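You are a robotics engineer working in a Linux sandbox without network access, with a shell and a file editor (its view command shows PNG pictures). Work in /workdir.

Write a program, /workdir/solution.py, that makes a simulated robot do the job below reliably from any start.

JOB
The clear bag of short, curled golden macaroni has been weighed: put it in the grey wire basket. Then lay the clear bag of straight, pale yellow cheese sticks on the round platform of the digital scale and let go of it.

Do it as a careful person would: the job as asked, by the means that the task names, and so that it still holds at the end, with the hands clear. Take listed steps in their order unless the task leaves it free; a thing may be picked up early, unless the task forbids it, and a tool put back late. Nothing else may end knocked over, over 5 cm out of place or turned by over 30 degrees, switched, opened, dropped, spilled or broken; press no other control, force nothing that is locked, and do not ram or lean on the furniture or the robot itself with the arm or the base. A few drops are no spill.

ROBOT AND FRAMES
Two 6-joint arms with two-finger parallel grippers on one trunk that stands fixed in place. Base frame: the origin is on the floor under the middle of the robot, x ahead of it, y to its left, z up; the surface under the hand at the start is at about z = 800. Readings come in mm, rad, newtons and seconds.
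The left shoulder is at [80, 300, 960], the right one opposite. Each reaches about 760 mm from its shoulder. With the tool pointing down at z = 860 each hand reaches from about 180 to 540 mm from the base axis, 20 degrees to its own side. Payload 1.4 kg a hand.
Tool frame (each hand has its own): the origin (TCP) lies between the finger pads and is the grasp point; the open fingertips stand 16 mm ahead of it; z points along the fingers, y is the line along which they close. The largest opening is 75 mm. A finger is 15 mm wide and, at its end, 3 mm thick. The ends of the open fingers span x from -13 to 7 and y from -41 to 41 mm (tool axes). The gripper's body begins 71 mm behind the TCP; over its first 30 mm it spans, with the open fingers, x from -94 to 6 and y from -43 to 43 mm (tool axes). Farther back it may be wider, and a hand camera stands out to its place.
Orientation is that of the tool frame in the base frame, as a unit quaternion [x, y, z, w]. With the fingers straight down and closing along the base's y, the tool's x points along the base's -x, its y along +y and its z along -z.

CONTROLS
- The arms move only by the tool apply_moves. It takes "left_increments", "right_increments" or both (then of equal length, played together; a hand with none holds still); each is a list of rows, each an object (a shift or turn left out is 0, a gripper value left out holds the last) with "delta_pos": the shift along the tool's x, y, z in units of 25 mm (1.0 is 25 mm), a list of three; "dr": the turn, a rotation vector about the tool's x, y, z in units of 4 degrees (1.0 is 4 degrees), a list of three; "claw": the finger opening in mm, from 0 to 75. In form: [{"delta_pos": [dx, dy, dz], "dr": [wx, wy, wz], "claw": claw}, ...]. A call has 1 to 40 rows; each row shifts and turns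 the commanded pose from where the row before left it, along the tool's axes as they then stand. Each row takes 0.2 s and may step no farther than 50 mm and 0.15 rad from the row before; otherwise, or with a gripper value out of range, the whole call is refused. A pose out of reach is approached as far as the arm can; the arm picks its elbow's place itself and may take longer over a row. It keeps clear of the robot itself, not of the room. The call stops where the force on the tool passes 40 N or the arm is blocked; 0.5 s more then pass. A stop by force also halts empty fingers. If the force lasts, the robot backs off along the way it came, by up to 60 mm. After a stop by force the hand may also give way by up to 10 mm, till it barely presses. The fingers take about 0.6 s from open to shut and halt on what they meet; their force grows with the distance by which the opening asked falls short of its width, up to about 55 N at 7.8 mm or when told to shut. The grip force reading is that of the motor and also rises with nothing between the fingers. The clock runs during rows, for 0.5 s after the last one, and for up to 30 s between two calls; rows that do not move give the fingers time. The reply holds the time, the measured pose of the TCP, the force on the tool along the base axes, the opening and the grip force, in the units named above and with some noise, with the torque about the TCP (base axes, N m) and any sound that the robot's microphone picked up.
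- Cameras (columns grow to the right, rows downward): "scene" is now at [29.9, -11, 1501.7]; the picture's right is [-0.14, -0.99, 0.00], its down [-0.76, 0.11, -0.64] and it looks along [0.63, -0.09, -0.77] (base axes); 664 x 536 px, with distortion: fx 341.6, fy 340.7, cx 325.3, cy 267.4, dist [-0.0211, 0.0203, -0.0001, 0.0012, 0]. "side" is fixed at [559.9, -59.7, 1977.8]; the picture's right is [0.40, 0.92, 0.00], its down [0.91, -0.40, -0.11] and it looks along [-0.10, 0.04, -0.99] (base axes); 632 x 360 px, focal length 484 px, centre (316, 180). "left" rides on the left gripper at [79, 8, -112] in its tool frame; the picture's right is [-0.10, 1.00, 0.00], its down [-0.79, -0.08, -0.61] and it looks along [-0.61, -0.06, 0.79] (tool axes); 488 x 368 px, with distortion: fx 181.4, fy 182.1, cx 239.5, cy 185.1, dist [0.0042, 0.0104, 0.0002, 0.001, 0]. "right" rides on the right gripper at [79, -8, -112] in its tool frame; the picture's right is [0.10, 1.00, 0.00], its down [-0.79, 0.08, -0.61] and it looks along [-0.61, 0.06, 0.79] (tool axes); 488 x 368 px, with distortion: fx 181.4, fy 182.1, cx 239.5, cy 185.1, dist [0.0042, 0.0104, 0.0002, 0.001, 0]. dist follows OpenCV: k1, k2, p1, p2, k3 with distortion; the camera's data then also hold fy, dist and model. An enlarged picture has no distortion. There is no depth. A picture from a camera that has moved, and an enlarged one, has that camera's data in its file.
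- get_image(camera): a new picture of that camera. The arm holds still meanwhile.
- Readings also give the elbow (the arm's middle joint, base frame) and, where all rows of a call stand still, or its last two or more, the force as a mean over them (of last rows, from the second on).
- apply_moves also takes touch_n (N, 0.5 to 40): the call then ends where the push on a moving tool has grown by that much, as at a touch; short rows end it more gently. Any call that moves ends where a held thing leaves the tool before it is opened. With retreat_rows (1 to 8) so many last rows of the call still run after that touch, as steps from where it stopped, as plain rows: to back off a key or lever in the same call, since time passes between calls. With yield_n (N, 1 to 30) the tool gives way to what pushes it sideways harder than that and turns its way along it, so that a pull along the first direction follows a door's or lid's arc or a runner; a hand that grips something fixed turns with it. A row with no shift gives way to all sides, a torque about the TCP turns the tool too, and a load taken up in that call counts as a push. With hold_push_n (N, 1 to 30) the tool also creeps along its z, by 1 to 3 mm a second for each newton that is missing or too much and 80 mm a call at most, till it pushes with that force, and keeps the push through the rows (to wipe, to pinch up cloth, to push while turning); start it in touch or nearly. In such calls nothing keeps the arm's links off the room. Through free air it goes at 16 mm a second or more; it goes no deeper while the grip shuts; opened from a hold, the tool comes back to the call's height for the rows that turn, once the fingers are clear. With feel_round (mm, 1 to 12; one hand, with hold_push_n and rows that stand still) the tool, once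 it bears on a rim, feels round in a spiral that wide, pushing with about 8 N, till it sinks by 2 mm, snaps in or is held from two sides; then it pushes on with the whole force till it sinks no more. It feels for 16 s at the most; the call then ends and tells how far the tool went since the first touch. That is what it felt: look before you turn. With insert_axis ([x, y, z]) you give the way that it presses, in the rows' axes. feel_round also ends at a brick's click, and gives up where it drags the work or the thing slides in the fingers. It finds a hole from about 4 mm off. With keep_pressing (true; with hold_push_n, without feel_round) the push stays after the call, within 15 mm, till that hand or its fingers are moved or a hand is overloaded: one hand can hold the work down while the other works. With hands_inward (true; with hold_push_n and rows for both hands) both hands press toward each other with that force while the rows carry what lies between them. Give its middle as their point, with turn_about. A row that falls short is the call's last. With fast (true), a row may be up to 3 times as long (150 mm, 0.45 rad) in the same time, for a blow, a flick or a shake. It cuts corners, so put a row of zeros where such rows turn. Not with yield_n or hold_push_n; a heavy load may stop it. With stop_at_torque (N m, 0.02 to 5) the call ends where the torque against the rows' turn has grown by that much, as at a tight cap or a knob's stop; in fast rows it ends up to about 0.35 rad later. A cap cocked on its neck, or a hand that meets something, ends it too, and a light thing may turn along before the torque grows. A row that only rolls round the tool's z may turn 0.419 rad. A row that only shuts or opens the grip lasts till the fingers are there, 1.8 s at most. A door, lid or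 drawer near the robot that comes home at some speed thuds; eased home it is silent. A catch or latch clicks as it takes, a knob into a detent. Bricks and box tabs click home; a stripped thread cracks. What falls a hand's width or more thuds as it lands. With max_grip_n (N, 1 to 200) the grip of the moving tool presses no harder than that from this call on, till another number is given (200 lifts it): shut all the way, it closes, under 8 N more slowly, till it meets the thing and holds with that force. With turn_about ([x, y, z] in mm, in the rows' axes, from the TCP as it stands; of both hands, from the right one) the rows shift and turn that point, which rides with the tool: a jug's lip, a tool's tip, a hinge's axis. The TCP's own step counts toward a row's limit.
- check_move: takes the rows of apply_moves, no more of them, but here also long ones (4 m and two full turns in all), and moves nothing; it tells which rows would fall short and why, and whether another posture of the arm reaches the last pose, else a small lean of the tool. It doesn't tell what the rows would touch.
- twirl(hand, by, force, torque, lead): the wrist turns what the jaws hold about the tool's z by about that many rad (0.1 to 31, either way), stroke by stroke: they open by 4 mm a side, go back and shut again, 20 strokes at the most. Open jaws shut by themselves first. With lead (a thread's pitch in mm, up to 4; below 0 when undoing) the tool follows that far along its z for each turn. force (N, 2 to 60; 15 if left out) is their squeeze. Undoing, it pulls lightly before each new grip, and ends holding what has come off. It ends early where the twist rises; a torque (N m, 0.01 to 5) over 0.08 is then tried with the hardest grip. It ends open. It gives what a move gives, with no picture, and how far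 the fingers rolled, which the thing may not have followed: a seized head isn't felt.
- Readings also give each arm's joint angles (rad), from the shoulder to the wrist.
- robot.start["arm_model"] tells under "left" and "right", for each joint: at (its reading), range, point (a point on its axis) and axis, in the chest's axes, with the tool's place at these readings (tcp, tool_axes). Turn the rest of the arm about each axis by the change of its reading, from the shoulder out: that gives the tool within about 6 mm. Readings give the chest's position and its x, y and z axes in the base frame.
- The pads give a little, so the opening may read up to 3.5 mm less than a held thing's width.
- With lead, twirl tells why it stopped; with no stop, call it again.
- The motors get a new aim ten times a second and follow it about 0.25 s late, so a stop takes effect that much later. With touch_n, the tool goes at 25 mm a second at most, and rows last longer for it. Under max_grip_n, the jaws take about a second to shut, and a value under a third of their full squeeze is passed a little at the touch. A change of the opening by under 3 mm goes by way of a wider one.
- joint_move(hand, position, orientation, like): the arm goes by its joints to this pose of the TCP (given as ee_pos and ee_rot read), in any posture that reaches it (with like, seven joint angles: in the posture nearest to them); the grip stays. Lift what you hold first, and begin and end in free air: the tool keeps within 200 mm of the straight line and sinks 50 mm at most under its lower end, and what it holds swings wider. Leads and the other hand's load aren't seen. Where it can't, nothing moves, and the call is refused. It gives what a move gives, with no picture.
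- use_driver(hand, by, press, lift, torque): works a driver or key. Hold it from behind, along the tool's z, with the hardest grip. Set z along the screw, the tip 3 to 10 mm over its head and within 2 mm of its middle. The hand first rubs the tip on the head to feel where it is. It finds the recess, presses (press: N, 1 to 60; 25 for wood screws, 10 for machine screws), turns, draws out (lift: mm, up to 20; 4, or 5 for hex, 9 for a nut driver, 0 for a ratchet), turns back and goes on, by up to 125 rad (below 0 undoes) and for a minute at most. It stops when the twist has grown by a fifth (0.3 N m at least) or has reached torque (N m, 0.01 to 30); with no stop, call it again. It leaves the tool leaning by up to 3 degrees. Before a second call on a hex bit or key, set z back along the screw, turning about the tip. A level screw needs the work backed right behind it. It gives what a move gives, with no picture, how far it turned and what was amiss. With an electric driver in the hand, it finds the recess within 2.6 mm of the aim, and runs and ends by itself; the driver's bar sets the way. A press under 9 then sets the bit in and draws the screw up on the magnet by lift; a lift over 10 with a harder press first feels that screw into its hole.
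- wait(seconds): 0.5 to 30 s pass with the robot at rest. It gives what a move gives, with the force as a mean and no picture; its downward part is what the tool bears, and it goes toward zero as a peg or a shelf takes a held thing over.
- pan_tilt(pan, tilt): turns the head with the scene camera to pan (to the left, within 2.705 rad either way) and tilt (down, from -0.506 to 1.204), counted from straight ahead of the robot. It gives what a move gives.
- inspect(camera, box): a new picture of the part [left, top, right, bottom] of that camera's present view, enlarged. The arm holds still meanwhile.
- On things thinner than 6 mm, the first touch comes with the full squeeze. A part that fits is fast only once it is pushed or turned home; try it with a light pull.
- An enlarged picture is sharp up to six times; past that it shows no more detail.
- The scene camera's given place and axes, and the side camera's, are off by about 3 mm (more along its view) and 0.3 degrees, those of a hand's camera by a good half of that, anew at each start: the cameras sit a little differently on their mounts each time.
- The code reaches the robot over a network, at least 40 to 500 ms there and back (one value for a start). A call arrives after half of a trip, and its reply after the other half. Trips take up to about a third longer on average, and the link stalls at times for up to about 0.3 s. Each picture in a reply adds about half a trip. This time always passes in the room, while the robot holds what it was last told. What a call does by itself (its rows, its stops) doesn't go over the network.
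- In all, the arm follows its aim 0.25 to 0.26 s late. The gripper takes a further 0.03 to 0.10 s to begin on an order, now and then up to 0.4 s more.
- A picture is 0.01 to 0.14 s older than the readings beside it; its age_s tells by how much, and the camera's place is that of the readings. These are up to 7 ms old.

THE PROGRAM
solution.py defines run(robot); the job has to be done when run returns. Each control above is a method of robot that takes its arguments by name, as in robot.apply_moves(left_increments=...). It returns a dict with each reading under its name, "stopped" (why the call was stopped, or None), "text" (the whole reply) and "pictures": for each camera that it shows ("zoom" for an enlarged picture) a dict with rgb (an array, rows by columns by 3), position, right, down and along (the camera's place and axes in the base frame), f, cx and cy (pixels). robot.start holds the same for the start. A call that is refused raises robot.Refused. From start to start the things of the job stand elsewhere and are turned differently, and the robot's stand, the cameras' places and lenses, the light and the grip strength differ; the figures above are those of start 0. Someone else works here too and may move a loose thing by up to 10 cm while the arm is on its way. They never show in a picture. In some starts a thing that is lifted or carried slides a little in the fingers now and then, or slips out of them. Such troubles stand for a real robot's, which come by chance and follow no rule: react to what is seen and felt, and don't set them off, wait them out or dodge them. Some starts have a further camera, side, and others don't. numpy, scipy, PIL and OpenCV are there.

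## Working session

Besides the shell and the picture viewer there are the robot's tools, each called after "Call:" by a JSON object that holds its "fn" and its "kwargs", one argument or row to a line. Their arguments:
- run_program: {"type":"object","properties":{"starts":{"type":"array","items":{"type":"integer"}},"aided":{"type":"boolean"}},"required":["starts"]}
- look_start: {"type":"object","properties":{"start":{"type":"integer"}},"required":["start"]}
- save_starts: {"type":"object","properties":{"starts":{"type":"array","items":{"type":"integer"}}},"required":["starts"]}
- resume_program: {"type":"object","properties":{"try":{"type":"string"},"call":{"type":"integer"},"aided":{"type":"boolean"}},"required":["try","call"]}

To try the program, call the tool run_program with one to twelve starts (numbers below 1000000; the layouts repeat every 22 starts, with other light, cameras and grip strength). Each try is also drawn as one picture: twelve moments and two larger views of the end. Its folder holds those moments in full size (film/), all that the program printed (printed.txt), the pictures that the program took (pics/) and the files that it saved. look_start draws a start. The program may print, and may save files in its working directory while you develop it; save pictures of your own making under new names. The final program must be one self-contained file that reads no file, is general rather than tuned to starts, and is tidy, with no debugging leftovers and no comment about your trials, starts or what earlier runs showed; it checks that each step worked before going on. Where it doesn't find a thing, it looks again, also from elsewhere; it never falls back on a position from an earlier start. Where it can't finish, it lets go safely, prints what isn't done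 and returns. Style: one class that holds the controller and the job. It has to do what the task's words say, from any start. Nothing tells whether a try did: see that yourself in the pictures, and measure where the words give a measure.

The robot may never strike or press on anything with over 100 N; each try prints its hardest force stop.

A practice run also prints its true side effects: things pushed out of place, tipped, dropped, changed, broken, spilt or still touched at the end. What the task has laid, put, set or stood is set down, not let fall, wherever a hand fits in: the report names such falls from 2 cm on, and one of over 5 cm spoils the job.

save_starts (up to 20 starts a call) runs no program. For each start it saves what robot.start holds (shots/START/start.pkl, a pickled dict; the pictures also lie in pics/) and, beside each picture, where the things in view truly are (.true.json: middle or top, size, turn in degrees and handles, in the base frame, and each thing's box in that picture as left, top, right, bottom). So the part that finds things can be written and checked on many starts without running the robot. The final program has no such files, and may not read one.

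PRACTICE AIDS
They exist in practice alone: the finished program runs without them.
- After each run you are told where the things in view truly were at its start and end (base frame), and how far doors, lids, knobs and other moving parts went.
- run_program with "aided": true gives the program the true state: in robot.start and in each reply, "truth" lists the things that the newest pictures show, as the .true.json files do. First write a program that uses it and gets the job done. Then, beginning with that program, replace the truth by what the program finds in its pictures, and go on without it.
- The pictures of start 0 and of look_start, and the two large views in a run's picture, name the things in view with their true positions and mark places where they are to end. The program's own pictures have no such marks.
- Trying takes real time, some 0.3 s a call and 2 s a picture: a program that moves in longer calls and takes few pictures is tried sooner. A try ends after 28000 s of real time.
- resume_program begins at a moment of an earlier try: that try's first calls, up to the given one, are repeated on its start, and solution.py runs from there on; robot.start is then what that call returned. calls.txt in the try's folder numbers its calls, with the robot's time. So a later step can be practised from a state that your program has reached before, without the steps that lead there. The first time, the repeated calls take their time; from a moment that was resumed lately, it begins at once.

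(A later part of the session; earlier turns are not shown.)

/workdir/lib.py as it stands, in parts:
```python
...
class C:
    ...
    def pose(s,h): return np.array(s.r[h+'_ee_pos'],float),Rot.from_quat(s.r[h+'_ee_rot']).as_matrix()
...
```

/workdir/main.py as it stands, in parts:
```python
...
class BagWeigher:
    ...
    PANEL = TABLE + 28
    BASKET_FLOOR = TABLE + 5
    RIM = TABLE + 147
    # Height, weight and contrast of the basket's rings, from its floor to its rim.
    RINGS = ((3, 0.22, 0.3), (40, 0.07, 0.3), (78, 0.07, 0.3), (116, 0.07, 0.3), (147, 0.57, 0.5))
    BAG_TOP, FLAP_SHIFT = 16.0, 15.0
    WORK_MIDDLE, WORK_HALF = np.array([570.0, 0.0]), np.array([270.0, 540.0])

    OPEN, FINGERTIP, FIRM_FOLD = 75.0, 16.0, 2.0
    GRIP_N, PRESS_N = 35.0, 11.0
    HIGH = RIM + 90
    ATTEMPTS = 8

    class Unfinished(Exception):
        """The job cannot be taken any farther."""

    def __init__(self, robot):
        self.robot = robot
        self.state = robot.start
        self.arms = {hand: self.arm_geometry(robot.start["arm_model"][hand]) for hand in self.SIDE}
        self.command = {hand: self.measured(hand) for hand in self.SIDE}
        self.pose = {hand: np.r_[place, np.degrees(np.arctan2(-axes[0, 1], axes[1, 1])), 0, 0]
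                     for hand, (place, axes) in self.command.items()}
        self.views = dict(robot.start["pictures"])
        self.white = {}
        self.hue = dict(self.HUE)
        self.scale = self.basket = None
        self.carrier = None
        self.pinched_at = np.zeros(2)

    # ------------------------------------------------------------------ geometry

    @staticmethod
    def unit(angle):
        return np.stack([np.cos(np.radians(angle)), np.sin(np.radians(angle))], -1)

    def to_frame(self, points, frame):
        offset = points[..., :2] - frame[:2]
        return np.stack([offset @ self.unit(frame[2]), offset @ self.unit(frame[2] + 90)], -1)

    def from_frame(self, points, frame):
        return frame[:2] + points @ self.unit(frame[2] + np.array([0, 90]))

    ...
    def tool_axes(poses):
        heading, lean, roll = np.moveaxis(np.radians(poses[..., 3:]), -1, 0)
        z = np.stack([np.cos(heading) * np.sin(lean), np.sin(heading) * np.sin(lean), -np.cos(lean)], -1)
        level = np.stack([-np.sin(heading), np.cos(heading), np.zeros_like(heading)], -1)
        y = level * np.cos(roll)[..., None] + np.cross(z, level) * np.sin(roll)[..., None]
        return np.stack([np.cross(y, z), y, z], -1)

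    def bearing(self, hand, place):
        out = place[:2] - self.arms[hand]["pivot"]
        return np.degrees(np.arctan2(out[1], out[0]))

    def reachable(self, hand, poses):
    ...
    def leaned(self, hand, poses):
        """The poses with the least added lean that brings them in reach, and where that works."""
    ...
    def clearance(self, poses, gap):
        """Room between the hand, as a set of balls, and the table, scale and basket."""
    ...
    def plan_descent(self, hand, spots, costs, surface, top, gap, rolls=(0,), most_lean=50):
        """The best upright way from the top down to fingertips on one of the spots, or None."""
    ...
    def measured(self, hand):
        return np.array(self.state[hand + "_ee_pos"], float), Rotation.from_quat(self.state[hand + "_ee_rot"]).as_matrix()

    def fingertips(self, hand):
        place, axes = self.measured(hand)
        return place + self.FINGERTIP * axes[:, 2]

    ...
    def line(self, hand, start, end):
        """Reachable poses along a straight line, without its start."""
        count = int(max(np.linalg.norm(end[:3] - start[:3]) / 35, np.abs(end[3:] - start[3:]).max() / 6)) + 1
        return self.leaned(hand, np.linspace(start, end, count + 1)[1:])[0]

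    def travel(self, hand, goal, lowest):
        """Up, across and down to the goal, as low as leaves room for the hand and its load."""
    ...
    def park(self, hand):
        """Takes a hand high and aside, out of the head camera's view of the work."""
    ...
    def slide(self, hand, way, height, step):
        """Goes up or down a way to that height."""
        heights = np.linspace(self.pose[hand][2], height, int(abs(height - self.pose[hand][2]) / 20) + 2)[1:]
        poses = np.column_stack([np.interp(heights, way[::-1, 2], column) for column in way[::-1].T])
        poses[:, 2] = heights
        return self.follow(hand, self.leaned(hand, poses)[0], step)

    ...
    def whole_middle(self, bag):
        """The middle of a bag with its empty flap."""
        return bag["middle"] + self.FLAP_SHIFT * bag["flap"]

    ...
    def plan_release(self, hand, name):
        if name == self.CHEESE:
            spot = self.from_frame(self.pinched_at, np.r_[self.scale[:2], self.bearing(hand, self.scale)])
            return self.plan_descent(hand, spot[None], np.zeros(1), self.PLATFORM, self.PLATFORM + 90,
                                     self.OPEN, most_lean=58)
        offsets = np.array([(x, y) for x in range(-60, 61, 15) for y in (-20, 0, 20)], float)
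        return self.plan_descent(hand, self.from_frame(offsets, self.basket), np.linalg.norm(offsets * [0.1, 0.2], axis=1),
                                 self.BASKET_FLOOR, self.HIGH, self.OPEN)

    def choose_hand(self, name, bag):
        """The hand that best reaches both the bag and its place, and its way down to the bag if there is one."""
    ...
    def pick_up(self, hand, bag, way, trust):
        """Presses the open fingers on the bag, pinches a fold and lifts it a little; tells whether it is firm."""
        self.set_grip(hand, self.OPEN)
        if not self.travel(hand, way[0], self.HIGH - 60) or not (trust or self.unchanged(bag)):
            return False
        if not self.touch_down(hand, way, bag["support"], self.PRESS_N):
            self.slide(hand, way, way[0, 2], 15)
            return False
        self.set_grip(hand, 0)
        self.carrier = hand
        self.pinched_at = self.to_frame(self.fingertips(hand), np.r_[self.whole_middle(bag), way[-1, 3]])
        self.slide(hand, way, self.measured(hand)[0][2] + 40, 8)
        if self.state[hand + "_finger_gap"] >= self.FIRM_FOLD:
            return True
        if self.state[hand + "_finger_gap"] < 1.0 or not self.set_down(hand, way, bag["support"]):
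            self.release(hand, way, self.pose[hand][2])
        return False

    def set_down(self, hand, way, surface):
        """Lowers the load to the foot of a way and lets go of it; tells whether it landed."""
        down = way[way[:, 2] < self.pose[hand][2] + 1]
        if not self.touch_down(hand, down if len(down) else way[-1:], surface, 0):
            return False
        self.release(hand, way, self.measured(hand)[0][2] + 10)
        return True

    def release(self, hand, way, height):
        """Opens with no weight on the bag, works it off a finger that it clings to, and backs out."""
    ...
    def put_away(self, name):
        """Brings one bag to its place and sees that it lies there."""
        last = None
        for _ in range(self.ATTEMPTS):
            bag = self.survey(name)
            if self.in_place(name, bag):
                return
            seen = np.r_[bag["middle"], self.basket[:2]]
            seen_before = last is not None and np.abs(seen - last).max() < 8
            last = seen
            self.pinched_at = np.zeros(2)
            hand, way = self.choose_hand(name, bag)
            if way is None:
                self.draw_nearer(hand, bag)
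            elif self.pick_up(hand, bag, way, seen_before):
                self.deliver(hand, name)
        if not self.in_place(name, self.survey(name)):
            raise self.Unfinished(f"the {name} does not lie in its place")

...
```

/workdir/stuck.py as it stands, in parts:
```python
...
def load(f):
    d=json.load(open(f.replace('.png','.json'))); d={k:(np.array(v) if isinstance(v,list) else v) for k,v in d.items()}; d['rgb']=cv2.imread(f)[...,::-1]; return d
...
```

```bash
cd /workdir && grep -n -v touch_down runs/021_start1/detail.txt | sed -n 1,75p | cut -c1-215
```

```text
1:1 pan_tilt _run_code/turn_head
2:2 get_image _run_code/turn_head
3:3 [3] narrow/set_grip l p[393.5 302.3 891.4] e[0.  0.2 0. ] ori[-0.1  0.   0. ] F[0 0 0] gap 37.2 gf 0.1   
4:4 [6] narrow/set_grip r p[ 398.1 -301.2  884.2] e[ 0.  -0.3  0. ] ori[0. 0. 0.] F[-1  0  0] gap 37.9 gf 0.1   
5:5 [9] park/travel l p[ 299.9  420.4 1037.7] e[-0.1  0.4  0.7] ori[20. 10.  0.] F[2 1 3] gap 37.2 gf 0.1   
6:6 [12] park/travel r p[ 302.3 -419.9 1038.7] e[2.3 0.1 1.7] ori[-20.  10.   0.] F[ 3 -1  2] gap 37.9 gf 0.1   
7:7 inspect survey/look
8:8 [16] _run_code/set_grip r p[ 302.2 -419.9 1038.6] e[2.2 0.1 1.6] ori[-20.  10.   0.] F[2 0 2] gap 74.8 gf 0.1   
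9:9 [20] _run_code/travel r p[549.3 -46.8 971.5] e[-0.1 -3.5  5.5] ori[27.7 32.   0. ] F[3 1 2] gap 74.8 gf 0.1   
16:16 [33] _run_code/set_grip r p[550.4 -44.3 884.4] e[ 3.9 -2.2 39.4] ori[27.7 21.9  0. ] F[-3 -2 11] gap 0.0 gf 4.8   
17:17 [34] _run_code/slide r p[551.6 -44.3 890.6] e[  2.2  -1.  -33.8] ori[27.7 27.6  0. ] F[-3 -1  2] gap 0.0 gf 5.1 stopped in row 5 (right hand): the held thing left the tool; the commanded pose is now the measur
18:18 get_image holding/hand_view
19:19 [36] _run_module_as_main/_run_code r p[549.8 -44.3 956.2] e[ 0.4 -1.  -9.8] ori[27.7 32.   0. ] F[9 5 3] gap 0.0 gf 4.5   
22:22 [40] release/slide r p[548.9 -43.3 891.1] e[-0.5  0.  -5.6] ori[27.7 24.7  0. ] F[10  5  2] gap 0.0 gf 4.7   
23:23 [42] release/set_grip r p[548.5 -43.1 889.7] e[-0.9  0.2 -7. ] ori[27.7 24.7  0. ] F[-2 -1  1] gap 75.2 gf 0.1   
24:24 get_image stays_behind/hand_view
25:25 [44] stays_behind/slide r p[549.5 -44.5 922.6] e[ 0.1 -1.2 -9.1] ori[27.7 28.4  0. ] F[-4  0 -2] gap 75.2 gf 0.1   
26:26 get_image stays_behind/hand_view
27:27 [46] release/slide r p[549.3 -44.4 955.9] e[ -0.1  -1.1 -10.1] ori[27.7 32.   0. ] F[ 0  0 -1] gap 75.2 gf 0.2   
28:28 [50] park/travel r p[ 303.5 -422.8 1034.5] e[ 3.5 -2.8 -2.5] ori[-20.  10.   0.] F[ 2 -1  2] gap 75.2 gf 0.1   
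29:29 inspect survey/look
30:30 [54] _run_code/set_grip r p[ 303.3 -422.7 1034.5] e[ 3.3 -2.7 -2.5] ori[-20.  10.   0.] F[ 3 -2  2] gap 75.2 gf 0.1   
31:31 [58] _run_code/travel r p[ 544.2  -52.  1004.2] e[-4.  -6.  38.2] ori[-41.  68.   0.] F[-5 -6 -2] gap 75.2 gf 0.1  OUTOFREACH 
45:45 [77] _run_code/set_grip r p[552.9 -55.5 855.3] e[22.5  2.5 59.3] ori[-41.  45.   0.] F[-6 -3 11] gap 4.9 gf 25.6   
46:46 [81] _run_code/slide r p[549.4 -46.3 893.9] e[ 1.2 -0.3 -1.4] ori[-41.   51.1   0. ] F[ 7  6 -1] gap 4.6 gf 24.1   
47:47 [82] _run_module_as_main/_run_code r p[547.5 -45.6 955.1] e[ -0.7   0.4 -10.9] ori[-41.  68.   0.] F[-3 -4 -2] gap 4.6 gf 24.1   
48:48 [83] _run_module_as_main/_run_code r p[545.5 -45.4 975.9] e[ 47.3   0.6 -40.1] ori[-61.  68.   0.] F[1 0 1] gap 4.7 gf 24.7  OUTOFREACH 
49:49 [84] _run_module_as_main/_run_code r p[546.6 -47.8 944.8] e[ -1.6  -1.8 -21.2] ori[-41.  68.   0.] F[ 7 11 -1] gap 5.0 gf 25.5   
50:50 [85] _run_module_as_main/_run_code r p[544.3 -46.3 965.3] e[ 46.1  -0.3 -50.7] ori[-61.  68.   0.] F[-4 -6 -1] gap 5.1 gf 26.3  OUTOFREACH 
51:51 [86] _run_module_as_main/_run_code r p[547.3 -45.  952. ] e[ -0.9   1.  -14. ] ori[-41.  68.   0.] F[ 7 10  1] gap 5.1 gf 25.9   
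52:52 [86] _run_module_as_main/_run_code r p[545.  -46.  969.7] e[ 46.8   0.  -46.3] ori[-61.  68.   0.] F[-7 -8  0] gap 5.0 gf 25.1  OUTOFREACH 
53:53 [88] _run_module_as_main/_run_code r p[547.1 -44.2 951.8] e[ -1.1   1.8 -14.2] ori[-41.  68.   0.] F[ 6 10  1] gap 5.0 gf 25.5   
54:54 [88] _run_module_as_main/_run_code r p[544.4 -45.5 973.5] e[ 46.2   0.5 -42.5] ori[-61.  68.   0.] F[-4 -5  0] gap 5.0 gf 25.7  OUTOFREACH 
55:55 [89] _run_module_as_main/_run_code r p[546.7 -46.4 948.9] e[ -1.5  -0.4 -17.1] ori[-41.  68.   0.] F[-5 -7 -3] gap 5.0 gf 26.0   
56:56 [90] _run_module_as_main/_run_code r p[544.2 -46.1 969.9] e[ 46.   -0.1 -46.1] ori[-61.  68.   0.] F[-4 -5 -1] gap 5.0 gf 26.6  OUTOFREACH 
57:57 [91] _run_module_as_main/_run_code r p[546.9 -45.4 947.5] e[ -1.3   0.6 -18.5] ori[-41.  68.   0.] F[ 7 12 -1] gap 5.0 gf 26.6   
58:58 [92] _run_module_as_main/_run_code r p[544.2 -45.8 970.2] e[ 46.    0.2 -45.8] ori[-61.  68.   0.] F[ 0 -1 -1] gap 5.0 gf 25.9  OUTOFREACH 
59:59 [93] _run_module_as_main/_run_code r p[545.9 -46.4 946.5] e[ -2.3  -0.4 -19.5] ori[-41.  68.   0.] F[ 8 10 -1] gap 4.7 gf 26.0   
60:60 [94] _run_module_as_main/_run_code r p[546.  -46.5 946.2] e[ -2.2  -0.5 -19.8] ori[-41.  68.   0.] F[4 5 0] gap 4.7 gf 26.1   
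67:67 [103] release/slide r p[546.4 -47.3 869. ] e[-1.8 -1.3 -1.6] ori[-41.  50.   0.] F[-6 -6 -1] gap 4.8 gf 24.9   
68:68 [105] release/set_grip r p[545.7 -46.6 869.4] e[-2.5 -0.6 -1.2] ori[-41.  50.   0.] F[3 3 0] gap 74.6 gf 0.1   
69:69 get_image stays_behind/hand_view
70:70 [106] stays_behind/slide r p[547.5 -48.8 901.8] e[-0.7 -2.8 -3.8] ori[-41.   53.3   0. ] F[-7 -8 -2] gap 74.6 gf 0.0   
71:71 get_image stays_behind/hand_view
72:72 [109] release/slide r p[547.9 -47.7 953.9] e[ -0.3  -1.7 -12.1] ori[-41.  68.   0.] F[-3 -5 -2] gap 74.6 gf 0.0   
73:73 [110] park/travel r p[ 547.9  -46.5 1000.5] e[247.9 373.5 -36.5] ori[-20.  10.   0.] F[-4 -5 -1] gap 74.6 gf 0.0  OUTOFREACH 
74:74 [111] park/travel r p[ 547.5  -48.5 1013. ] e[247.5 371.5 -24. ] ori[-20.  10.   0.] F[-1 -2 -1] gap 74.6 gf 0.0  OUTOFREACH 
75:75 [112] park/travel r p[ 546.7  -49.1 1020.6] e[246.7 370.9 -16.4] ori[-20.  10.   0.] F[ 0 -1  0] gap 74.6 gf 0.0  OUTOFREACH 
76:76 [113] park/travel r p[ 545.7  -50.6 1024.9] e[245.7 369.4 -12.1] ori[-20.  10.   0.] F[-2  1 -1] gap 74.6 gf 0.0  OUTOFREACH 
77:77 [114] park/travel r p[ 544.1  -53.2 1030.1] e[244.1 366.8  -6.9] ori[-20.  10.   0.] F[ 2  1 -2] gap 74.6 gf 0.0  OUTOFREACH 
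78:78 [118] park/travel r p[ 294.1 -421.9 1040.7] e[-5.9 -1.9  3.7] ori[-20.  10.   0.] F[-3  2 -4] gap 74.6 gf 0.0   
79:79 inspect survey/look
80:80 [121] _run_code/set_grip l p[ 299.2  419.8 1037.3] e[-0.8 -0.2  0.3] ori[20. 10.  0.] F[0 1 0] gap 75.0 gf 0.1   
81:81 [124] _run_code/travel l p[516.  182.8 935. ] e[-0.4  2.9  5. ] ori[-14.7  10.    0. ] F[2 0 3] gap 75.0 gf 0.1   
92:92 [139] _run_code/set_grip l p[522.2 170.9 818.8] e[ 8.2 -8.2 37.8] ori[-14.7   0.7   0. ] F[-3 -1 11] gap 6.7 gf 36.4   
93:93 [142] _run_code/slide l p[511.9 180.1 845.3] e[ -4.5   0.2 -13.5] ori[-14.7   2.5   0. ] F[ 1 -1 -2] gap 6.1 gf 33.3   
94:94 [144] _run_module_as_main/_run_code l p[514.6 178.9 920. ] e[ -1.8  -1.  -10. ] ori[-14.7  10.    0. ] F[ 1  1 -3] gap 4.5 gf 31.5   
95:95 [145] _run_module_as_main/_run_code l p[466.5 217.7 971.1] e[ 0.1 -2.2 -8.9] ori[ 5.3 10.   0. ] F[12 -2  2] gap 4.4 gf 31.6   
96:96 [146] _run_module_as_main/_run_code l p[512.6 183.  931.7] e[-3.8  3.1  1.7] ori[-14.7  10.    0. ] F[-6  3 -1] gap 3.5 gf 51.0   
97:97 [148] _run_module_as_main/_run_code l p[467.3 218.6 974.5] e[ 0.9 -1.3 -5.5] ori[ 5.3 10.   0. ] F[ 2 -1 -1] gap 3.3 gf 50.5   
98:98 [149] _run_module_as_main/_run_code l p[517.  182.2 933.2] e[0.6 2.3 3.2] ori[-14.7  10.    0. ] F[4 0 2] gap 3.5 gf 51.3   
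99:99 [151] _run_module_as_main/_run_code l p[468.7 218.3 973.2] e[ 2.3 -1.6 -6.8] ori[ 5.3 10.   0. ] F[ 9 -1  2] gap 3.5 gf 51.7   
100:100 [152] _run_module_as_main/_run_code l p[515.  183.1 931.1] e[-1.4  3.2  1.1] ori[-14.7  10.    0. ] F[-8  2 -3] gap 3.4 gf 51.0   
101:101 [154] _run_module_as_main/_run_code l p[467.7 218.1 970.9] e[ 1.3 -1.8 -9.1] ori[ 5.3 10.   0. ] F[-4  2 -4] gap 3.4 gf 50.9   
102:102 [155] _run_module_as_main/_run_code l p[514.1 182.  931.3] e[-2.3  2.1  1.3] ori[-14.7  10.    0. ] F[-9  2 -3] gap 3.2 gf 50.7   
103:103 [156] _run_module_as_main/_run_code l p[469.4 219.5 973.7] e[ 3.  -0.4 -6.3] ori[ 5.3 10.   0. ] F[ 6 -2  0] gap 3.5 gf 50.9   
104:104 [158] _run_module_as_main/_run_code l p[514.5 181.8 931.9] e[-1.9  1.9  1.9] ori[-14.7  10.    0. ] F[-10   3  -2] gap 3.4 gf 51.7   
105:105 [159] _run_module_as_main/_run_code l p[466.7 217.9 972.9] e[ 0.3 -2.  -7.1] ori[ 5.3 10.   0. ] F[ 4 -1  1] gap 3.4 gf 50.9   
106:106 [161] _run_module_as_main/_run_code l p[513.7 181.9 931.1] e[-2.7  2.   1.1] ori[-14.7  10.    0. ] F[-14   3  -3] gap 3.2 gf 50.6   
107:107 [162] _run_module_as_main/_run_code l p[514.4 180.7 931.2] e[-2.   0.8  1.2] ori[-14.7  10.    0. ] F[-4  1 -1] gap 3.4 gf 51.3   
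114:114 [171] release/slide l p[517.6 179.4 837.3] e[ 1.2 -0.5 -1.1] ori[-14.7   2.    0. ] F[ 7 -1  1] gap 3.3 gf 51.1   
115:115 [172] release/set_grip l p[517.  179.6 836.8] e[ 0.6 -0.3 -1.6] ori[-14.7   2.    0. ] F[4 0 1] gap 74.9 gf 0.0   
116:116 get_image stays_behind/hand_view
117:117 [174] stays_behind/slide l p[513.7 180.4 862.3] e[ -2.7   0.5 -11.1] ori[-14.7   4.    0. ] F[ 2  0 -1] gap 74.9 gf 0.0   
118:118 get_image stays_behind/hand_view
```

```bash
cd /workdir && python - <<'EOF'
import glob,re
for s in (13,3,11,19,4):
    print('start',s, [l.split()[:3] for l in open(f'runs/021_start{s}/endur.txt')])
    seq=[]
    for l in open(f'runs/021_start{s}/detail.txt'):
        m=re.search(r'gap (\S+) gf (\S+)',l)
        if not m: continue
        g,f=float(m[1]),float(m[2])
        if g<30: seq.append(f'{g}/{f:.0f}')
        elif seq: print('   ',' '.join(seq[:16])); seq=[]
EOF
cat cover.py
```

```text
start 13 [['maca', '0', '200'], ['maca', '1', '35'], ['maca', '2', '25'], ['chee', '0', '25'], ['chee', '1', '200'], ['chee', '2', '35']]
    7.2/29 6.7/27 4.4/13 2.7/7 0.0/40 0.0/40 0.0/39
    9.5/29 9.3/28 8.7/26 8.7/28 8.6/27 8.5/27 8.5/28 8.3/30 8.3/29 8.2/29 8.3/30 8.4/30 8.2/30 8.2/30 8.2/31 8.1/30
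    8.4/27 8.0/24 8.0/25 7.9/24 8.0/24 7.9/24 7.9/23 7.9/23 7.9/23 7.9/24 7.8/23 7.8/23 7.8/23 7.8/23 7.8/23 7.8/22
    10.0/22 6.1/30 6.0/29 6.0/29 6.0/29 6.1/30 6.0/29 6.0/29 6.0/28 6.0/28 6.0/27 5.9/27 5.4/24 5.4/25 5.4/24 5.3/25
    7.2/34 6.6/31 6.6/31 6.7/32 6.3/29 6.3/30 6.3/29 6.3/29 6.1/29 6.3/29 6.3/29 6.3/29 6.3/29 6.2/28 6.2/28 6.2/28
    8.7/27 6.2/35 6.2/35 5.7/33 6.2/34 5.3/32 5.3/32 5.3/32 5.4/31 5.4/32 5.4/30 5.4/31 5.4/31 5.1/31 5.1/31 5.1/31
start 3 [['maca', '0', '25'], ['maca', '1', '200'], ['maca', '2', '35'], ['chee', '0', '25'], ['chee', '1', '200'], ['chee', '2', '35']]
    5.9/30 4.7/26 4.3/24 3.7/22 3.2/22 3.1/22 2.9/22 3.2/23 3.1/23 3.1/23 3.0/22 2.8/21 2.5/21 2.5/21 2.5/22 2.7/26
    7.2/45 7.1/44 15.5/11 3.2/52 2.9/52 3.0/53 2.7/52 2.7/52 2.7/52 2.7/52 3.0/52 3.0/51 3.0/53 2.5/52 2.5/53 2.3/52
    8.2/33 8.0/32 7.8/31 7.9/32 7.9/31 7.9/32 8.0/32 7.7/30 7.7/30 7.7/31 7.7/30 7.6/30 7.7/29 7.6/30 7.6/30 7.6/30
    3.8/43 4.4/27 4.5/27 4.5/27 4.4/27 4.5/27 4.5/27 4.4/26 4.4/26 4.4/27 4.4/26 4.3/26 4.3/26 4.3/26 4.5/25 4.3/26
    4.4/34 2.3/51 2.3/52 2.5/52 2.5/52 2.6/52 2.6/52 2.6/52 2.6/52 2.6/52 2.6/52 2.1/52 2.1/52 2.5/53 2.3/52 2.3/52
    6.7/26 2.8/27 2.9/28 2.9/28 2.9/28 2.9/28 2.7/30 2.5/28 2.7/34 2.9/30 2.9/30 2.8/29 2.8/30 3.2/30 2.9/30 2.4/29
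start 11 [['maca', '0', '25'], ['maca', '1', '200'], ['maca', '2', '35'], ['chee', '0', '35'], ['chee', '1', '200'], ['chee', '2', '25']]
    7.8/22 6.5/24 6.9/24 6.5/24 6.4/24 6.4/22 5.1/22 4.2/21 4.1/21 4.2/21 3.0/21 2.0/21 2.2/21 2.3/22 2.6/22 2.3/21
    7.0/50 7.9/27 7.1/23 2.7/58 2.9/57 2.2/56 2.2/57 2.4/58 2.5/57 2.0/57 2.2/57 2.0/57 1.9/57 1.9/57 1.9/57 1.5/57
    8.4/32 6.5/35 6.7/32 6.6/32 5.8/38 6.6/35 5.5/30 5.2/32 5.2/33 5.2/33 5.2/33 5.2/32 5.2/32 5.2/33 5.0/32 4.9/32
    4.4/44 3.6/29 3.1/32 2.8/30 2.2/32 2.3/32 2.7/33 2.6/35 2.5/34 2.6/35 2.6/34 2.6/34 2.6/35 3.3/36 2.9/33 2.0/31
    6.9/30 6.8/29 6.8/28 6.2/28 6.2/28 6.1/26 6.1/27 6.2/27 6.3/28 6.4/28 6.4/28 6.4/28 6.6/27 6.5/27 6.5/26 6.3/26
    13.4/19 13.4/9 8.5/27 8.5/27 8.4/26 8.3/26 8.3/26 8.3/26 8.3/26 8.3/26 8.3/26 8.3/25 8.2/26 8.2/25 8.2/25 8.3/26
start 19 [['maca', '0', '25'], ['maca', '1', '200'], ['maca', '2', '35'], ['chee', '0', '35'], ['chee', '1', '200'], ['chee', '2', '25']]
    3.2/27 1.1/23 0.1/42 0.1/42 0.1/42
    7.3/47 7.1/46 7.1/45 7.0/45 7.0/45 7.0/44 6.4/43 6.2/42 6.2/42 6.2/43 5.8/40 5.7/39 5.4/38 5.3/38 5.3/37 5.3/36
    7.6/32 6.8/41 6.8/41 6.6/40 6.5/40 6.6/41 6.6/41 6.8/40 6.3/39 6.5/40 6.5/40 6.5/40 6.5/40 6.4/39 6.3/39 6.1/34
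    5.3/34 4.8/32 4.7/30 4.8/31 4.8/31 4.8/31 4.5/30 4.5/31 4.9/31 4.2/30 4.3/30 4.0/29 4.0/29 4.0/29 4.0/29 3.9/28
    3.4/54 2.9/54 2.9/54 2.9/54 2.9/54 2.9/54 3.2/54 3.2/54 3.2/54 3.2/53 3.2/54 3.2/54 2.9/54 2.9/54 2.8/54 3.4/54
    8.2/26 7.7/24 7.5/24 7.5/24 7.4/23 7.4/22 7.4/23 7.4/23 7.4/23 7.7/23 7.1/23 7.2/23 7.6/24 7.6/24 7.6/23 7.6/23
start 4 [['maca', '0', '25'], ['maca', '1', '35'], ['maca', '2', '200'], ['chee', '0', '25'], ['chee', '1', '200'], ['chee', '2', '35']]
    8.8/22 5.8/26 5.8/27 5.7/26 5.6/25 5.7/23 5.2/22 5.2/22 5.1/21 5.1/21 5.2/21 5.1/22 5.1/21 5.2/21 5.1/21 5.0/20
    6.4/30 3.6/32 3.7/31 3.7/31 3.7/32 4.0/33 3.8/32 4.0/32 3.7/32 4.0/33 4.8/36 4.2/34 4.7/38 4.7/38 4.6/37 5.0/40
    2.6/59 2.2/59 1.5/59 1.5/59 1.5/59 1.5/59 1.5/59 1.5/59 1.6/59 1.7/59 1.6/60 1.6/59 1.6/59 1.6/59 1.7/59 1.5/59
    9.3/22 3.1/28 3.4/26 3.8/28 3.8/28 3.8/29 3.6/26 3.5/25 3.3/24 3.3/24 3.3/23 3.0/24 2.8/23 2.8/23 1.9/21 1.9/21
    7.9/30 7.2/33 7.1/32 7.1/33 6.9/33 6.9/32 6.5/32 6.5/32 6.5/32 6.5/32 6.5/32 6.5/31 6.4/31 6.4/31 6.5/32 6.5/32
    8.3/31 6.3/36 6.3/34 6.3/36 6.4/34 6.4/34 6.4/35 6.4/35 6.4/36 6.4/35 6.4/35 6.4/34 6.3/34 6.3/34 6.3/34 6.3/34
import pickle,numpy as np,types,sys
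from main import BagWeigher as B
np.set_printoptions(precision=0,suppress=True,linewidth=200)
st=pickle.load(open('shots/0/start.pkl','rb'))
j=B(types.SimpleNamespace(start=st))
rng=np.random.default_rng(1); bad=0;n=0; res=[]
for sx,sy in [(500,0),(550,0),(600,0),(550,50),(600,50),(500,50),(550,-50),(600,-50)]:
  for k in range(25):
    d=rng.uniform(30,100)*j.unit(rng.uniform(0,360))
    j.scale=np.array([sx,sy,0.]); j.basket=np.r_[np.array([sx-40,sy-230])+d,0]
    if j.basket[1]+100>sy-64: continue
    bag={'middle':np.array([sx+4.,sy+6]),'support':j.PLATFORM}
    w=j.plan_pinch('right',bag); r=j.plan_release('right',j.MACARONI); n+=1
    f=lambda w:None if w is None else (w[-1],round(j.clearance(w,75).min()))
    if w is None or r is None or j.clearance(w,75).min()<14 or j.clearance(r,75).min()<14:
        bad+=1; print(sx,sy,d,'pinch',f(w),'rel',f(r),'| left pinch',f(j.plan_pinch('left',bag)),'left rel',f(j.plan_release('left',j.MACARONI)))
print(bad,n)
```

```bash
cd /workdir && tail -42 runs/019_start41/detail.txt | cut -c1-200 | grep -v best_frame; echo; grep -A28 '^5[6-7] .*set_grip' runs/019_start19/detail.txt | cut -c1-200 | grep -v best_frame
```

```text
83 [137] g/touch_down r p[543.3 -21.1 859.3] e[ 4.9  5.2 14.3] ori[-0.5 24.7  0. ] F[3 4 7] gap 75.0 gf 0.2   
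84 [138] g/touch_down r p[542.8 -20.8 858. ] e[ 5.3  6.5 20. ] ori[-0.5 24.4  0. ] F[-7 -4  4] gap 75.0 gf 0.1   
85 [139] g/touch_down r p[542.9 -20.5 855.6] e[ 6.   8.  24.6] ori[-0.5 24.1  0. ] F[3 3 8] gap 75.0 gf 0.0   
86 [140] g/touch_down r p[543.5 -19.3 854.9] e[ 7.2 10.5 30.9] ori[-0.5 23.7  0. ] F[2 3 8] gap 75.0 gf 0.1   
87 [142] g/touch_down r p[543.9 -19.2 853.7] e[ 8.5 12.5 36.7] ori[-0.5 23.3  0. ] F[-6 -3 10] gap 75.1 gf 0.0   
88 [143] g/touch_down r p[545.7 -20.4 853.7] e[11.4 13.3 43.7] ori[-0.5 22.7  0. ] F[-1  0 11] gap 75.1 gf 0.0   
89 [144] g/touch_down r p[548.3 -21.8 853.3] e[16.1 13.3 50.3] ori[-0.5 22.   0. ] F[-7 -3 11] gap 75.2 gf 0.1   
90 [145] g/touch_down r p[550.1 -22.1 852.7] e[21.2 13.6 56.7] ori[-0.5 21.1  0. ] F[ 1  3 14] gap 75.2 gf 0.0   
    > touch_down True
91 [149] pick_up/set_grip r p[546.9 -26.7 855.7] e[18.   9.  59.7] ori[-0.5 21.1  0. ] F[-10  -6  13] gap 12.0 gf 26.6   
92 [153] pick_up/slide r p[540.1 -21.9 889.8] e[-1.5  1.2 -5.9] ori[-0.5 26.6  0. ] F[11  7  2] gap 9.4 gf 28.7   
      T chee [559. -18. 868.]  lowcorner 839 top 900
    > pick_up True
    > plan_descent [534.8  -7.8 926.   24.   28.    0. ] [534.8  -7.8 852.   24.   26.    0. ] room 37
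93 [156] deliver/travel r p[533.7  -8.3 922.8] e[-1.1 -0.5 -3.2] ori[24. 28.  0.] F[-4 -3 -1] gap 9.3 gf 28.8   
      T chee [549.   4. 900.]  lowcorner 860 top 935
    > holding True
94 inspect place_has_moved/look
    > place_has_moved False
95 [158] g/touch_down r p[536.9  -5.6 887.6] e[2.1 2.2 7.6] ori[24. 26.  0.] F[0 1 2] gap 9.3 gf 28.8   
      T chee [551.   7. 866.]  lowcorner 833 top 899
96 [159] g/touch_down r p[537.8  -4.3 881.4] e[4.  4.5 8.4] ori[24.  25.6  0. ] F[6 4 4] gap 9.3 gf 28.3   
97 [160] g/touch_down r p[537.1  -3.  877.8] e[ 4.8  7.6 11.8] ori[24.  25.2  0. ] F[3 3 3] gap 8.6 gf 29.7   
      T chee [551.  10. 858.]  lowcorner 829 top 891
98 [161] g/touch_down r p[537.1  -1.6 875.1] e[ 6.  11.3 16.1] ori[24.  24.5  0. ] F[-9 -4  1] gap 8.6 gf 29.1   
    > touch_down True
99 [163] release/slide r p[534.2  -2.6 889. ] e[-0.6  5.2  3.9] ori[24. 26.  0.] F[0 0 1] gap 8.6 gf 29.4   
      T chee [548.  10. 866.]  lowcorner 829 top 900
100 [165] release/set_grip r p[532.7  -2.  884.6] e[-2.1  5.8 -0.5] ori[24. 26.  0.] F[4 3 1] gap 74.9 gf 0.1   
      T chee [544.  13. 846.]  lowcorner 841 top 869
101 get_image stays_behind/hand_view
102 [167] stays_behind/slide r p[533.2  -6.9 911.2] e[-1.6  0.9 -8.9] ori[24.  27.4  0. ] F[-1 -1 -2] gap 74.9 gf 0.1   
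103 get_image stays_behind/hand_view
    > stays_behind True
104 [168] release/slide r p[533.3  -6.6 918. ] e[-1.5  1.2 -8. ] ori[24. 28.  0.] F[2 2 0] gap 74.9 gf 0.1   
105 [173] park/travel r p[ 300.7 -420.7 1034.2] e[ 0.7 -0.7 -2.8] ori[-20.  10.   0.] F[1 0 1] gap 74.9 gf 0.2   
106 inspect survey/look
    > find_bags [{'middle': array([ 494. , -222.2]), 'area': np.int64(6904), 'support': 805.0, 'hue': 45.0, 'flap': array([-0.9, -0.4])}, {'middle': array([528.1,   4. ]), 'area': np.int64(6132), 'sup
    > in_place True

56 [92] pick_up/set_grip l p[661.1 298.2 819.4] e[37.3 -2.2 52.4] ori[-0.1 23.   0. ] F[ 4 -1 10] gap 6.6 gf 29.1   
      T chee [682. 302. 811.]  lowcorner 805 top 839
57 [96] pick_up/slide l p[638.8 297.7 851.6] e[-3.  -1.6 -7.8] ori[-0.1 28.6  0. ] F[-4 -1 -2] gap 5.1 gf 30.6   
      T chee [652. 307. 831.]  lowcorner 817 top 867
    > pick_up True
    > plan_descent [551.5 -17.8 926.  -63.3  38.    0. ] [551.5 -17.8 852.  -63.3  34.    0. ] room 36
58 [99] deliver/travel l p[549.2 -16.3 925.4] e[-2.3  1.5 -0.6] ori[-63.3  38.    0. ] F[-8  4 -3] gap 5.0 gf 31.6   
      T chee [571. -27. 903.]  lowcorner 893 top 938
    > holding True
59 inspect place_has_moved/look
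    > place_has_moved False
60 [101] g/touch_down l p[552.3 -15.6 882. ] e[0.8 2.2 2. ] ori[-63.3  34.    0. ] F[-11   7  -2] gap 5.0 gf 31.7   
      T chee [574. -24. 860.]  lowcorner 847 top 894
61 [102] g/touch_down l p[552.5 -16.5 873.6] e[1.4 2.4 0.6] ori[-63.3  34.    0. ] F[-4  3 -1] gap 5.0 gf 31.1   
      T chee [574. -25. 853.]  lowcorner 846 top 885
62 [103] g/touch_down l p[553.6 -18.2 867.8] e[3.  1.4 1.8] ori[-63.3  34.    0. ] F[10 -6  3] gap 5.1 gf 31.8   
63 [104] g/touch_down l p[554.3 -18.6 866.8] e[4.7 0.8 7.8] ori[-63.3  34.    0. ] F[ 8 -2  4] gap 5.1 gf 32.4   
64 [105] g/touch_down l p[554.6 -17.8 865.8] e[ 6.4  1.2 13.8] ori[-63.3  33.6   0. ] F[12 -6  5] gap 5.4 gf 32.5   
    > touch_down True
65 [107] release/slide l p[552.4 -15.4 877.4] e[0.9 2.4 1.6] ori[-63.3  34.    0. ] F[-14   9  -2] gap 5.5 gf 32.6   
66 [108] release/set_grip l p[552.4 -15.7 878.1] e[0.9 2.1 2.3] ori[-63.3  34.    0. ] F[-7  3 -1] gap 75.0 gf 0.2   
      T chee [578. -30. 846.]  lowcorner 841 top 874
67 get_image stays_behind/hand_view
68 [110] stays_behind/slide l p[551.3 -16.3 900.3] e[ -0.2   1.5 -10.5] ori[-63.3  36.4   0. ] F[13 -7  2] gap 75.0 gf 0.1   
69 get_image stays_behind/hand_view
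    > stays_behind True
70 [111] release/slide l p[549.9 -17.5 915.4] e[ -1.6   0.3 -10.6] ori[-63.3  38.    0. ] F[-4  1 -1] gap 75.0 gf 0.0   
71 [116] park/travel l p[ 299.3  420.  1035.5] e[-0.7  0.  -1.5] ori[20. 10.  0.] F[-1 -1 -2] gap 75.0 gf 0.0   
```

```bash
cd /workdir && cat > place.py <<'EOF'
import re,glob,sys,numpy as np
np.set_printoptions(precision=0,suppress=True,linewidth=200)
def nums(s): return [float(x) for x in re.findall(r'-?\d+\.?\d*',s)]
u=lambda a:np.array([np.cos(np.radians(a)),np.sin(np.radians(a))])
fr=lambda v,a:np.array([v@u(a),v@u(a+90)])
R=[]
for pre in sys.argv[1:]:
  for f in sorted(glob.glob(f'runs/{pre}_*/detail.txt')):
    T={};name='';cur=None;bag=None;sc=None;hov=None
    for l in open(f):
        m=re.match(r'\s+T (\w+) \[(.*?)\]',l)
        if m: T[m[1]]=np.array(nums(m[2])); continue
        if '# COND' in l: name=l.split()[2]; continue
        if name!='chee': continue
        if '> find_bags' in l and tag.startswith('survey'):
            bs=eval(l.split('find_bags',1)[1].replace('array','np.array')); b=max(bs,key=lambda b:b['hue']) if bs else None
            if b: bag=b; T0=T['chee'][:2].copy()
            if cur and 'rel' in cur:
                R.append((f.split('/')[1],cur,fr(T['chee'][:2]-cur['rel'],cur['rh']),T['chee'][:2]-T['digi'][:2]-[30,0],fr(b['middle']+15*b['flap']-cur['rel'],cur['rh'])))
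            cur=None
        m=re.match(r'\d+ inspect (\S+)',l)
        if m: tag=m[1]
        m=re.match(r'(\d+) \[(\d+)\] (\S+) (\w) p\[(.*?)\] e\[(.*?)\] ori\[(.*?)\] F\[(.*?)\] gap (\S+)',l)
        if m:
            p=np.array(nums(m[5]));o=nums(m[7]);e=np.array(nums(m[6])); tip=p[:2]+16*np.sin(np.radians(o[1]))*u(o[0])
            if m[3]=='pick_up/travel': hov=tip-e[:2]
            if m[3]=='pick_up/set_grip' and float(m[9])<60:
                wm=bag['middle']+15*bag['flap']
                cur=dict(est=fr(wm-tip,o[0]),true=fr(T0-tip,o[0]),planned=fr(wm-hov,o[0]),flap=fr(15*bag['flap'],o[0]),lean=o[1],h=m[4])
            if m[3]=='deliver/travel' and cur: cur['d']=1
            if m[3]=='release/set_grip' and cur and 'd' in cur: cur['rel']=tip;cur['rh']=o[0]
for n,c,fin,off,seen in R: print(n,c['h'],'lean %2.0f'%c['lean'],'est',c['est'],'planned',c['planned'],'flap',c['flap'],'true0',c['true'],'final',fin,'seen',seen,'off',off)
for key in('est','planned','flap','true'):
  for i in(0,1):
    x=np.array([r[1][key][i] for r in R]); y=np.array([r[2][i] for r in R]); A=np.c_[x,np.ones(len(x))]; w=np.linalg.lstsq(A,y,rcond=None)[0]
    print(key,i,'slope %.2f bias %.1f resid %.1f raw(y-x) %.1f y rms %.1f'%(*w,np.std(y-A@w),np.sqrt(np.mean((y-x)**2)),np.sqrt(np.mean(y**2))))
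EOF
python place.py 018 019
```

```text
018_start13 l lean -2 est [ 8. -9.] planned [ 10. -11.] flap [ 10. -11.] true0 [24. -4.] final [20.  3.] seen [11. -3.] off [18. 10.]
018_start14 l lean 12 est [-23. -14.] planned [-16.  -2.] flap [-15.  -2.] true0 [-16. -14.] final [-11.  -8.] seen [ -9. -24.] off [13.  3.]
018_start15 l lean 21 est [-28.   5.] planned [-17.  -1.] flap [-15.  -1.] true0 [-24.   6.] final [-20.  -7.] seen [-20. -26.] off [13.  3.]
018_start16 l lean -1 est [-16.  -2.] planned [-17.   0.] flap [-15.   0.] true0 [-10.   4.] final [-7. -0.] seen [-16. -19.] off [4. 0.]
018_start20 l lean -2 est [-16.  -9.] planned [-17.  -3.] flap [-15.  -3.] true0 [-14.  -4.] final [-41.  12.] seen [-57.  17.] off [-17.  24.]
018_start20 l lean  6 est [-22.   2.] planned [-19.  -3.] flap [-15.  -3.] true0 [-6. -0.] final [ -1. -13.] seen [-12. -12.] off [ 12. -26.]
018_start21 l lean  0 est [-17.  -2.] planned [-17.  -6.] flap [-14.  -6.] true0 [-20. -11.] final [-9. 10.] seen [-24.  18.] off [19.  7.]
018_start25 l lean -2 est [-10.   2.] planned [-11.  11.] flap [-10.  11.] true0 [-1. 17.] final [-4. 31.] seen [-13.  22.] off [17. 18.]
018_start32 l lean 17 est [-0. -8.] planned [ 10. -10.] flap [ 11. -10.] true0 [14. -1.] final [19. -5.] seen [  9. -20.] off [21. -2.]
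018_start34 l lean 33 est [  2. -20.] planned [ 17. -20.] flap [  9. -12.] true0 [ 17. -18.] final [17. -5.] seen [  4. -20.] off [23. 14.]
018_start5 l lean  9 est [-2.  0.] planned [  1. -15.] flap [  4. -15.] true0 [18.  1.] final [25. -2.] seen [17. -7.] off [ 20. -14.]
018_start9 l lean 23 est [ 4. 20.] planned [14. -1.] flap [15. -1.] true0 [10. 29.] final [-4. 16.] seen [12.  0.] off [ 5. -7.]
018_start9 r lean 43 est [ -1. -31.] planned [  6. -26.] flap [  4. -14.] true0 [  5. -10.] final [ 12. -35.] seen [  3. -39.] off [ 2. -5.]
019_start19 l lean 23 est [-18.  16.] planned [-1. 15.] flap [-0. 15.] true0 [-7. 24.] final [15. 16.] seen [21.  8.] off [ 28. -30.]
019_start20 l lean -1 est [-16.   4.] planned [-17.  -1.] flap [-15.  -1.] true0 [-16.   5.] final [-13.  15.] seen [-21.  18.] off [-1.  4.]
019_start40 l lean 11 est [8. 4.] planned [12. -4.] flap [13. -4.] true0 [24. 13.] final [17.  6.] seen [ 20. -17.] off [6. 0.]
019_start41 l lean 23 est [-12.  16.] planned [ 0. 15.] flap [ 2. 15.] true0 [-4. 21.] final [ 9. 13.] seen [10.  6.] off [ 18. -20.]
019_start41 r lean 21 est [11.  2.] planned [13. -1.] flap [15. -1.] true0 [15.  7.] final [9. 9.] seen [ 6. 11.] off [-6. 13.]
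019_start42 l lean -2 est [-18.   1.] planned [-17.  -1.] flap [-15.  -1.] true0 [-19.   2.] final [-16.  -9.] seen [-25.  -7.] off [ -1. -15.]
019_start44 l lean 33 est [-29.   2.] planned [-14.   8.] flap [-13.   8.] true0 [-28.  12.] final [-14.   7.] seen [-20.   9.] off [16. -5.]
019_start45 l lean  0 est [-16.  -5.] planned [-17.   4.] flap [-15.   4.] true0 [-23.   1.] final [-8.  4.] seen [-9.  4.] off [18.  1.]
019_start46 l lean -1 est [-3. 13.] planned [-1. 15.] flap [ 1. 15.] true0 [-5. 23.] final [ 1. 26.] seen [ 6. 29.] off [19.  8.]
019_start53 l lean 23 est [1. 4.] planned [13. -0.] flap [15. -0.] true0 [ 7. 22.] final [12. 16.] seen [15.  1.] off [20. -3.]
019_start54 l lean 16 est [-2. 12.] planned [11.  6.] flap [13.  6.] true0 [-7. 16.] final [7. 4.] seen [13. -3.] off [  8. -13.]
019_start56 l lean 33 est [ -2. -20.] planned [ 18. -20.] flap [ 11. -12.] true0 [ 10. -21.] final [ 17. -16.] seen [  6. -30.] off [20.  2.]
019_start78 l lean 25 est [  1. -14.] planned [  8. -11.] flap [ 10. -11.] true0 [11.  1.] final [12. -1.] seen [ 12. -13.] off [16.  3.]
est 0 slope 0.95 bias 9.6 resid 10.9 raw(y-x) 14.8 y rms 15.4
est 1 slope 0.78 bias 4.2 resid 9.9 raw(y-x) 11.1 y rms 14.0
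planned 0 slope 0.90 bias 3.3 resid 9.7 raw(y-x) 10.3 y rms 15.4
planned 1 slope 0.94 bias 5.6 resid 9.3 raw(y-x) 10.9 y rms 14.0
flap 0 slope 0.98 bias 2.6 resid 9.7 raw(y-x) 10.1 y rms 15.4
flap 1 slope 1.03 bias 4.6 resid 10.2 raw(y-x) 11.2 y rms 14.0
true 0 slope 0.80 bias 3.1 resid 9.3 raw(y-x) 10.4 y rms 15.4
true 1 slope 0.71 bias 0.0 resid 9.9 raw(y-x) 10.7 y rms 14.0
```

```bash
cd /workdir && python - <<'EOF'
s=open('main.py').read()
def rep(a,b):
    global s
    assert s.count(a)==1,(a,s.count(a))
    s=s.replace(a,b)
rep('''        """Reachable poses along a straight line, without its start."""
        count = int(max(np.linalg.norm(end[:3] - start[:3]) / 35, np.abs(end[3:] - start[3:]).max() / 6)) + 1
        return self.leaned(hand, np.linspace(start, end, count + 1)[1:])[0]
''','''        """Poses along a straight line, without its start, leaned and if need be turned to be in reach."""
        count = int(max(np.linalg.norm(end[:3] - start[:3]) / 35, np.abs(end[3:] - start[3:]).max() / 6)) + 1
        wanted = np.linspace(start, end, count + 1)[1:]
        trials = np.repeat(wanted[:, None], 11, 1)
        trials[..., 3] = np.linspace(wanted[:, 3], self.bearing(hand, wanted), 11).T
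        trials, good = self.leaned(hand, trials)
        return trials[np.arange(count), good.argmax(1)]
''')
rep('''        out = place[:2] - self.arms[hand]["pivot"]
        return np.degrees(np.arctan2(out[1], out[0]))
''','''        out = place[..., :2] - self.arms[hand]["pivot"]
        return np.degrees(np.arctan2(out[..., 1], out[..., 0]))
''')
rep('''            spot = self.from_frame(self.pinched_at, np.r_[self.scale[:2], self.bearing(hand, self.scale)])
            return self.plan_descent(hand, spot[None], np.zeros(1), self.PLATFORM, self.PLATFORM + 90,
                                     self.OPEN, most_lean=58)
''','''            heading = self.bearing(hand, self.scale)
            for _ in range(2):
                spot = self.from_frame(self.pinched_at, np.r_[self.scale[:2], heading])
                way = self.plan_descent(hand, spot[None], np.zeros(1), self.PLATFORM, self.PLATFORM + 90,
                                        self.OPEN, most_lean=58)
                heading = heading if way is None else way[-1, 3]
            return way
''')
rep('''        self.pinched_at = self.to_frame(self.fingertips(hand), np.r_[self.whole_middle(bag), way[-1, 3]])
''','''        spot = way[-1, :3] + self.FINGERTIP * self.tool_axes(way[-1])[:, 2]
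        self.pinched_at = self.to_frame(spot, np.r_[self.whole_middle(bag), way[-1, 3]])
''')
rep("self.release(hand, way, self.measured(hand)[0][2] + 10)","self.release(hand, way, self.measured(hand)[0][2] + 8)")
rep('''    OPEN, FINGERTIP, FIRM_FOLD = 75.0, 16.0, 2.0
    GRIP_N, PRESS_N = 35.0, 11.0
''','''    OPEN, FINGERTIP = 75.0, 16.0
    GRIP_N, PRESS_N = 32.0, 11.0
    # Thickness of a pinched fold that is trusted at once, and of the thinnest that is ever carried.
    FIRM_FOLD, THIN_FOLD = {MACARONI: 4.5, CHEESE: 3.0}, 1.5
''')
rep('''        self.pinched_at = np.zeros(2)

    # ---''','''        self.pinched_at = np.zeros(2)
        self.least_fold = self.THIN_FOLD

    # ---''')
rep('''        if self.state[hand + "_finger_gap"] >= self.FIRM_FOLD:
            return True
''','''        if self.state[hand + "_finger_gap"] >= self.least_fold:
            return True
        self.least_fold = max(self.least_fold - 1, self.THIN_FOLD)
''')
rep('''        last = None
''','''        last, self.least_fold = None, self.FIRM_FOLD[name]
''')
open('main.py','w').write(s)
EOF
cat > cover2.py <<'EOF'
import pickle,numpy as np,types,sys
from main import BagWeigher as B
np.set_printoptions(precision=0,suppress=True,linewidth=200)
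st=pickle.load(open('shots/0/start.pkl','rb'))
class F(B):
    def follow(s,hand,poses,step):
        poses=np.atleast_2d(poses); allp=np.vstack([s.pose[hand],poses])
        mid=np.vstack([np.linspace(a,b,4)[1:] for a,b in zip(allp[:-1],allp[1:])])
        s.bad+=int((~s.reachable(hand,poses)).sum()); s.room=min(s.room,s.clearance(mid,s.state[hand+'_finger_gap']).min()); s.pose[hand]=poses[-1].copy(); s.rows+=len(poses); return True
j=F(types.SimpleNamespace(start=dict(st)))
rng=np.random.default_rng(int(sys.argv[1])); n=0; flagged=0
def leg(tag,fn,gap,h,carry=False):
    j.bad=0;j.room=999;j.rows=0;j.state[h+'_finger_gap']=gap; j.carrier=h if carry else None; fn(); log.append((tag,j.bad,round(j.room),j.rows))
for sx,sy in [(500,0),(550,0),(600,0),(550,50),(600,50),(500,50),(550,-50),(600,-50)]:
  for k in range(20):
    d=rng.uniform(30,100)*j.unit(rng.uniform(0,360))
    j.scale=np.array([sx,sy,0.]); j.basket=np.r_[np.array([sx-40,sy-230])+d,0]
    if j.basket[1]+100>sy-64: continue
    n+=1
    for name,bag in((j.MACARONI,{'middle':np.array([sx+4.,sy+6]),'support':j.PLATFORM}),(j.CHEESE,{'middle':np.array([rng.uniform(470,680),sy+rng.uniform(160,330)]),'support':j.TABLE})):
        log=[]; j.pinched_at=np.zeros(2)
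        try: h,w=j.choose_hand(name,bag)
        except j.Unfinished as e: print(sx,sy,d,name,e); continue
        if w is None:
            if name==j.MACARONI: print(sx,sy,d,name,'no pinch')
            continue
        j.pose[h]=j.leaned(h,np.array([300,j.SIDE[h]*420,j.HIGH,j.SIDE[h]*20,10,0],float))[0]
        leg('go',lambda:j.travel(h,w[0],j.HIGH-60),75,h); leg('back',lambda:j.park(h),75,h)
        j.pinched_at=15*j.unit(rng.uniform(0,360)); r=j.plan_release(h,name)
        if r is None: print(sx,sy,d,name,'no release after pinch'); continue
        j.pose[h]=w[-1].copy(); leg('lift',lambda:j.slide(h,w,w[-1,2]+40,8),5,h)
        leg('carry',lambda:j.travel(h,r[0],j.PLATFORM+90),5,h,True); j.pose[h]=r[0].copy(); leg('park',lambda:j.park(h),75,h)
        if any(b or room<10 for _,b,room,_ in log): flagged+=1; print(sx,sy,d,name[:4],h,w[-1],r[-1],[l for l in log if l[1] or l[2]<10])
print(n,flagged)
EOF
time python cover2.py 1
```

```text
500 50 [-76.  63.] maca right [501.  61. 852.  69.  30.   0.] [ 384. -117.  821.   -1.    0.    0.] [('lift', 0, 9, 3)]
142 1
real	1m14.855s
user	1m12.286s
sys	0m2.703s
```

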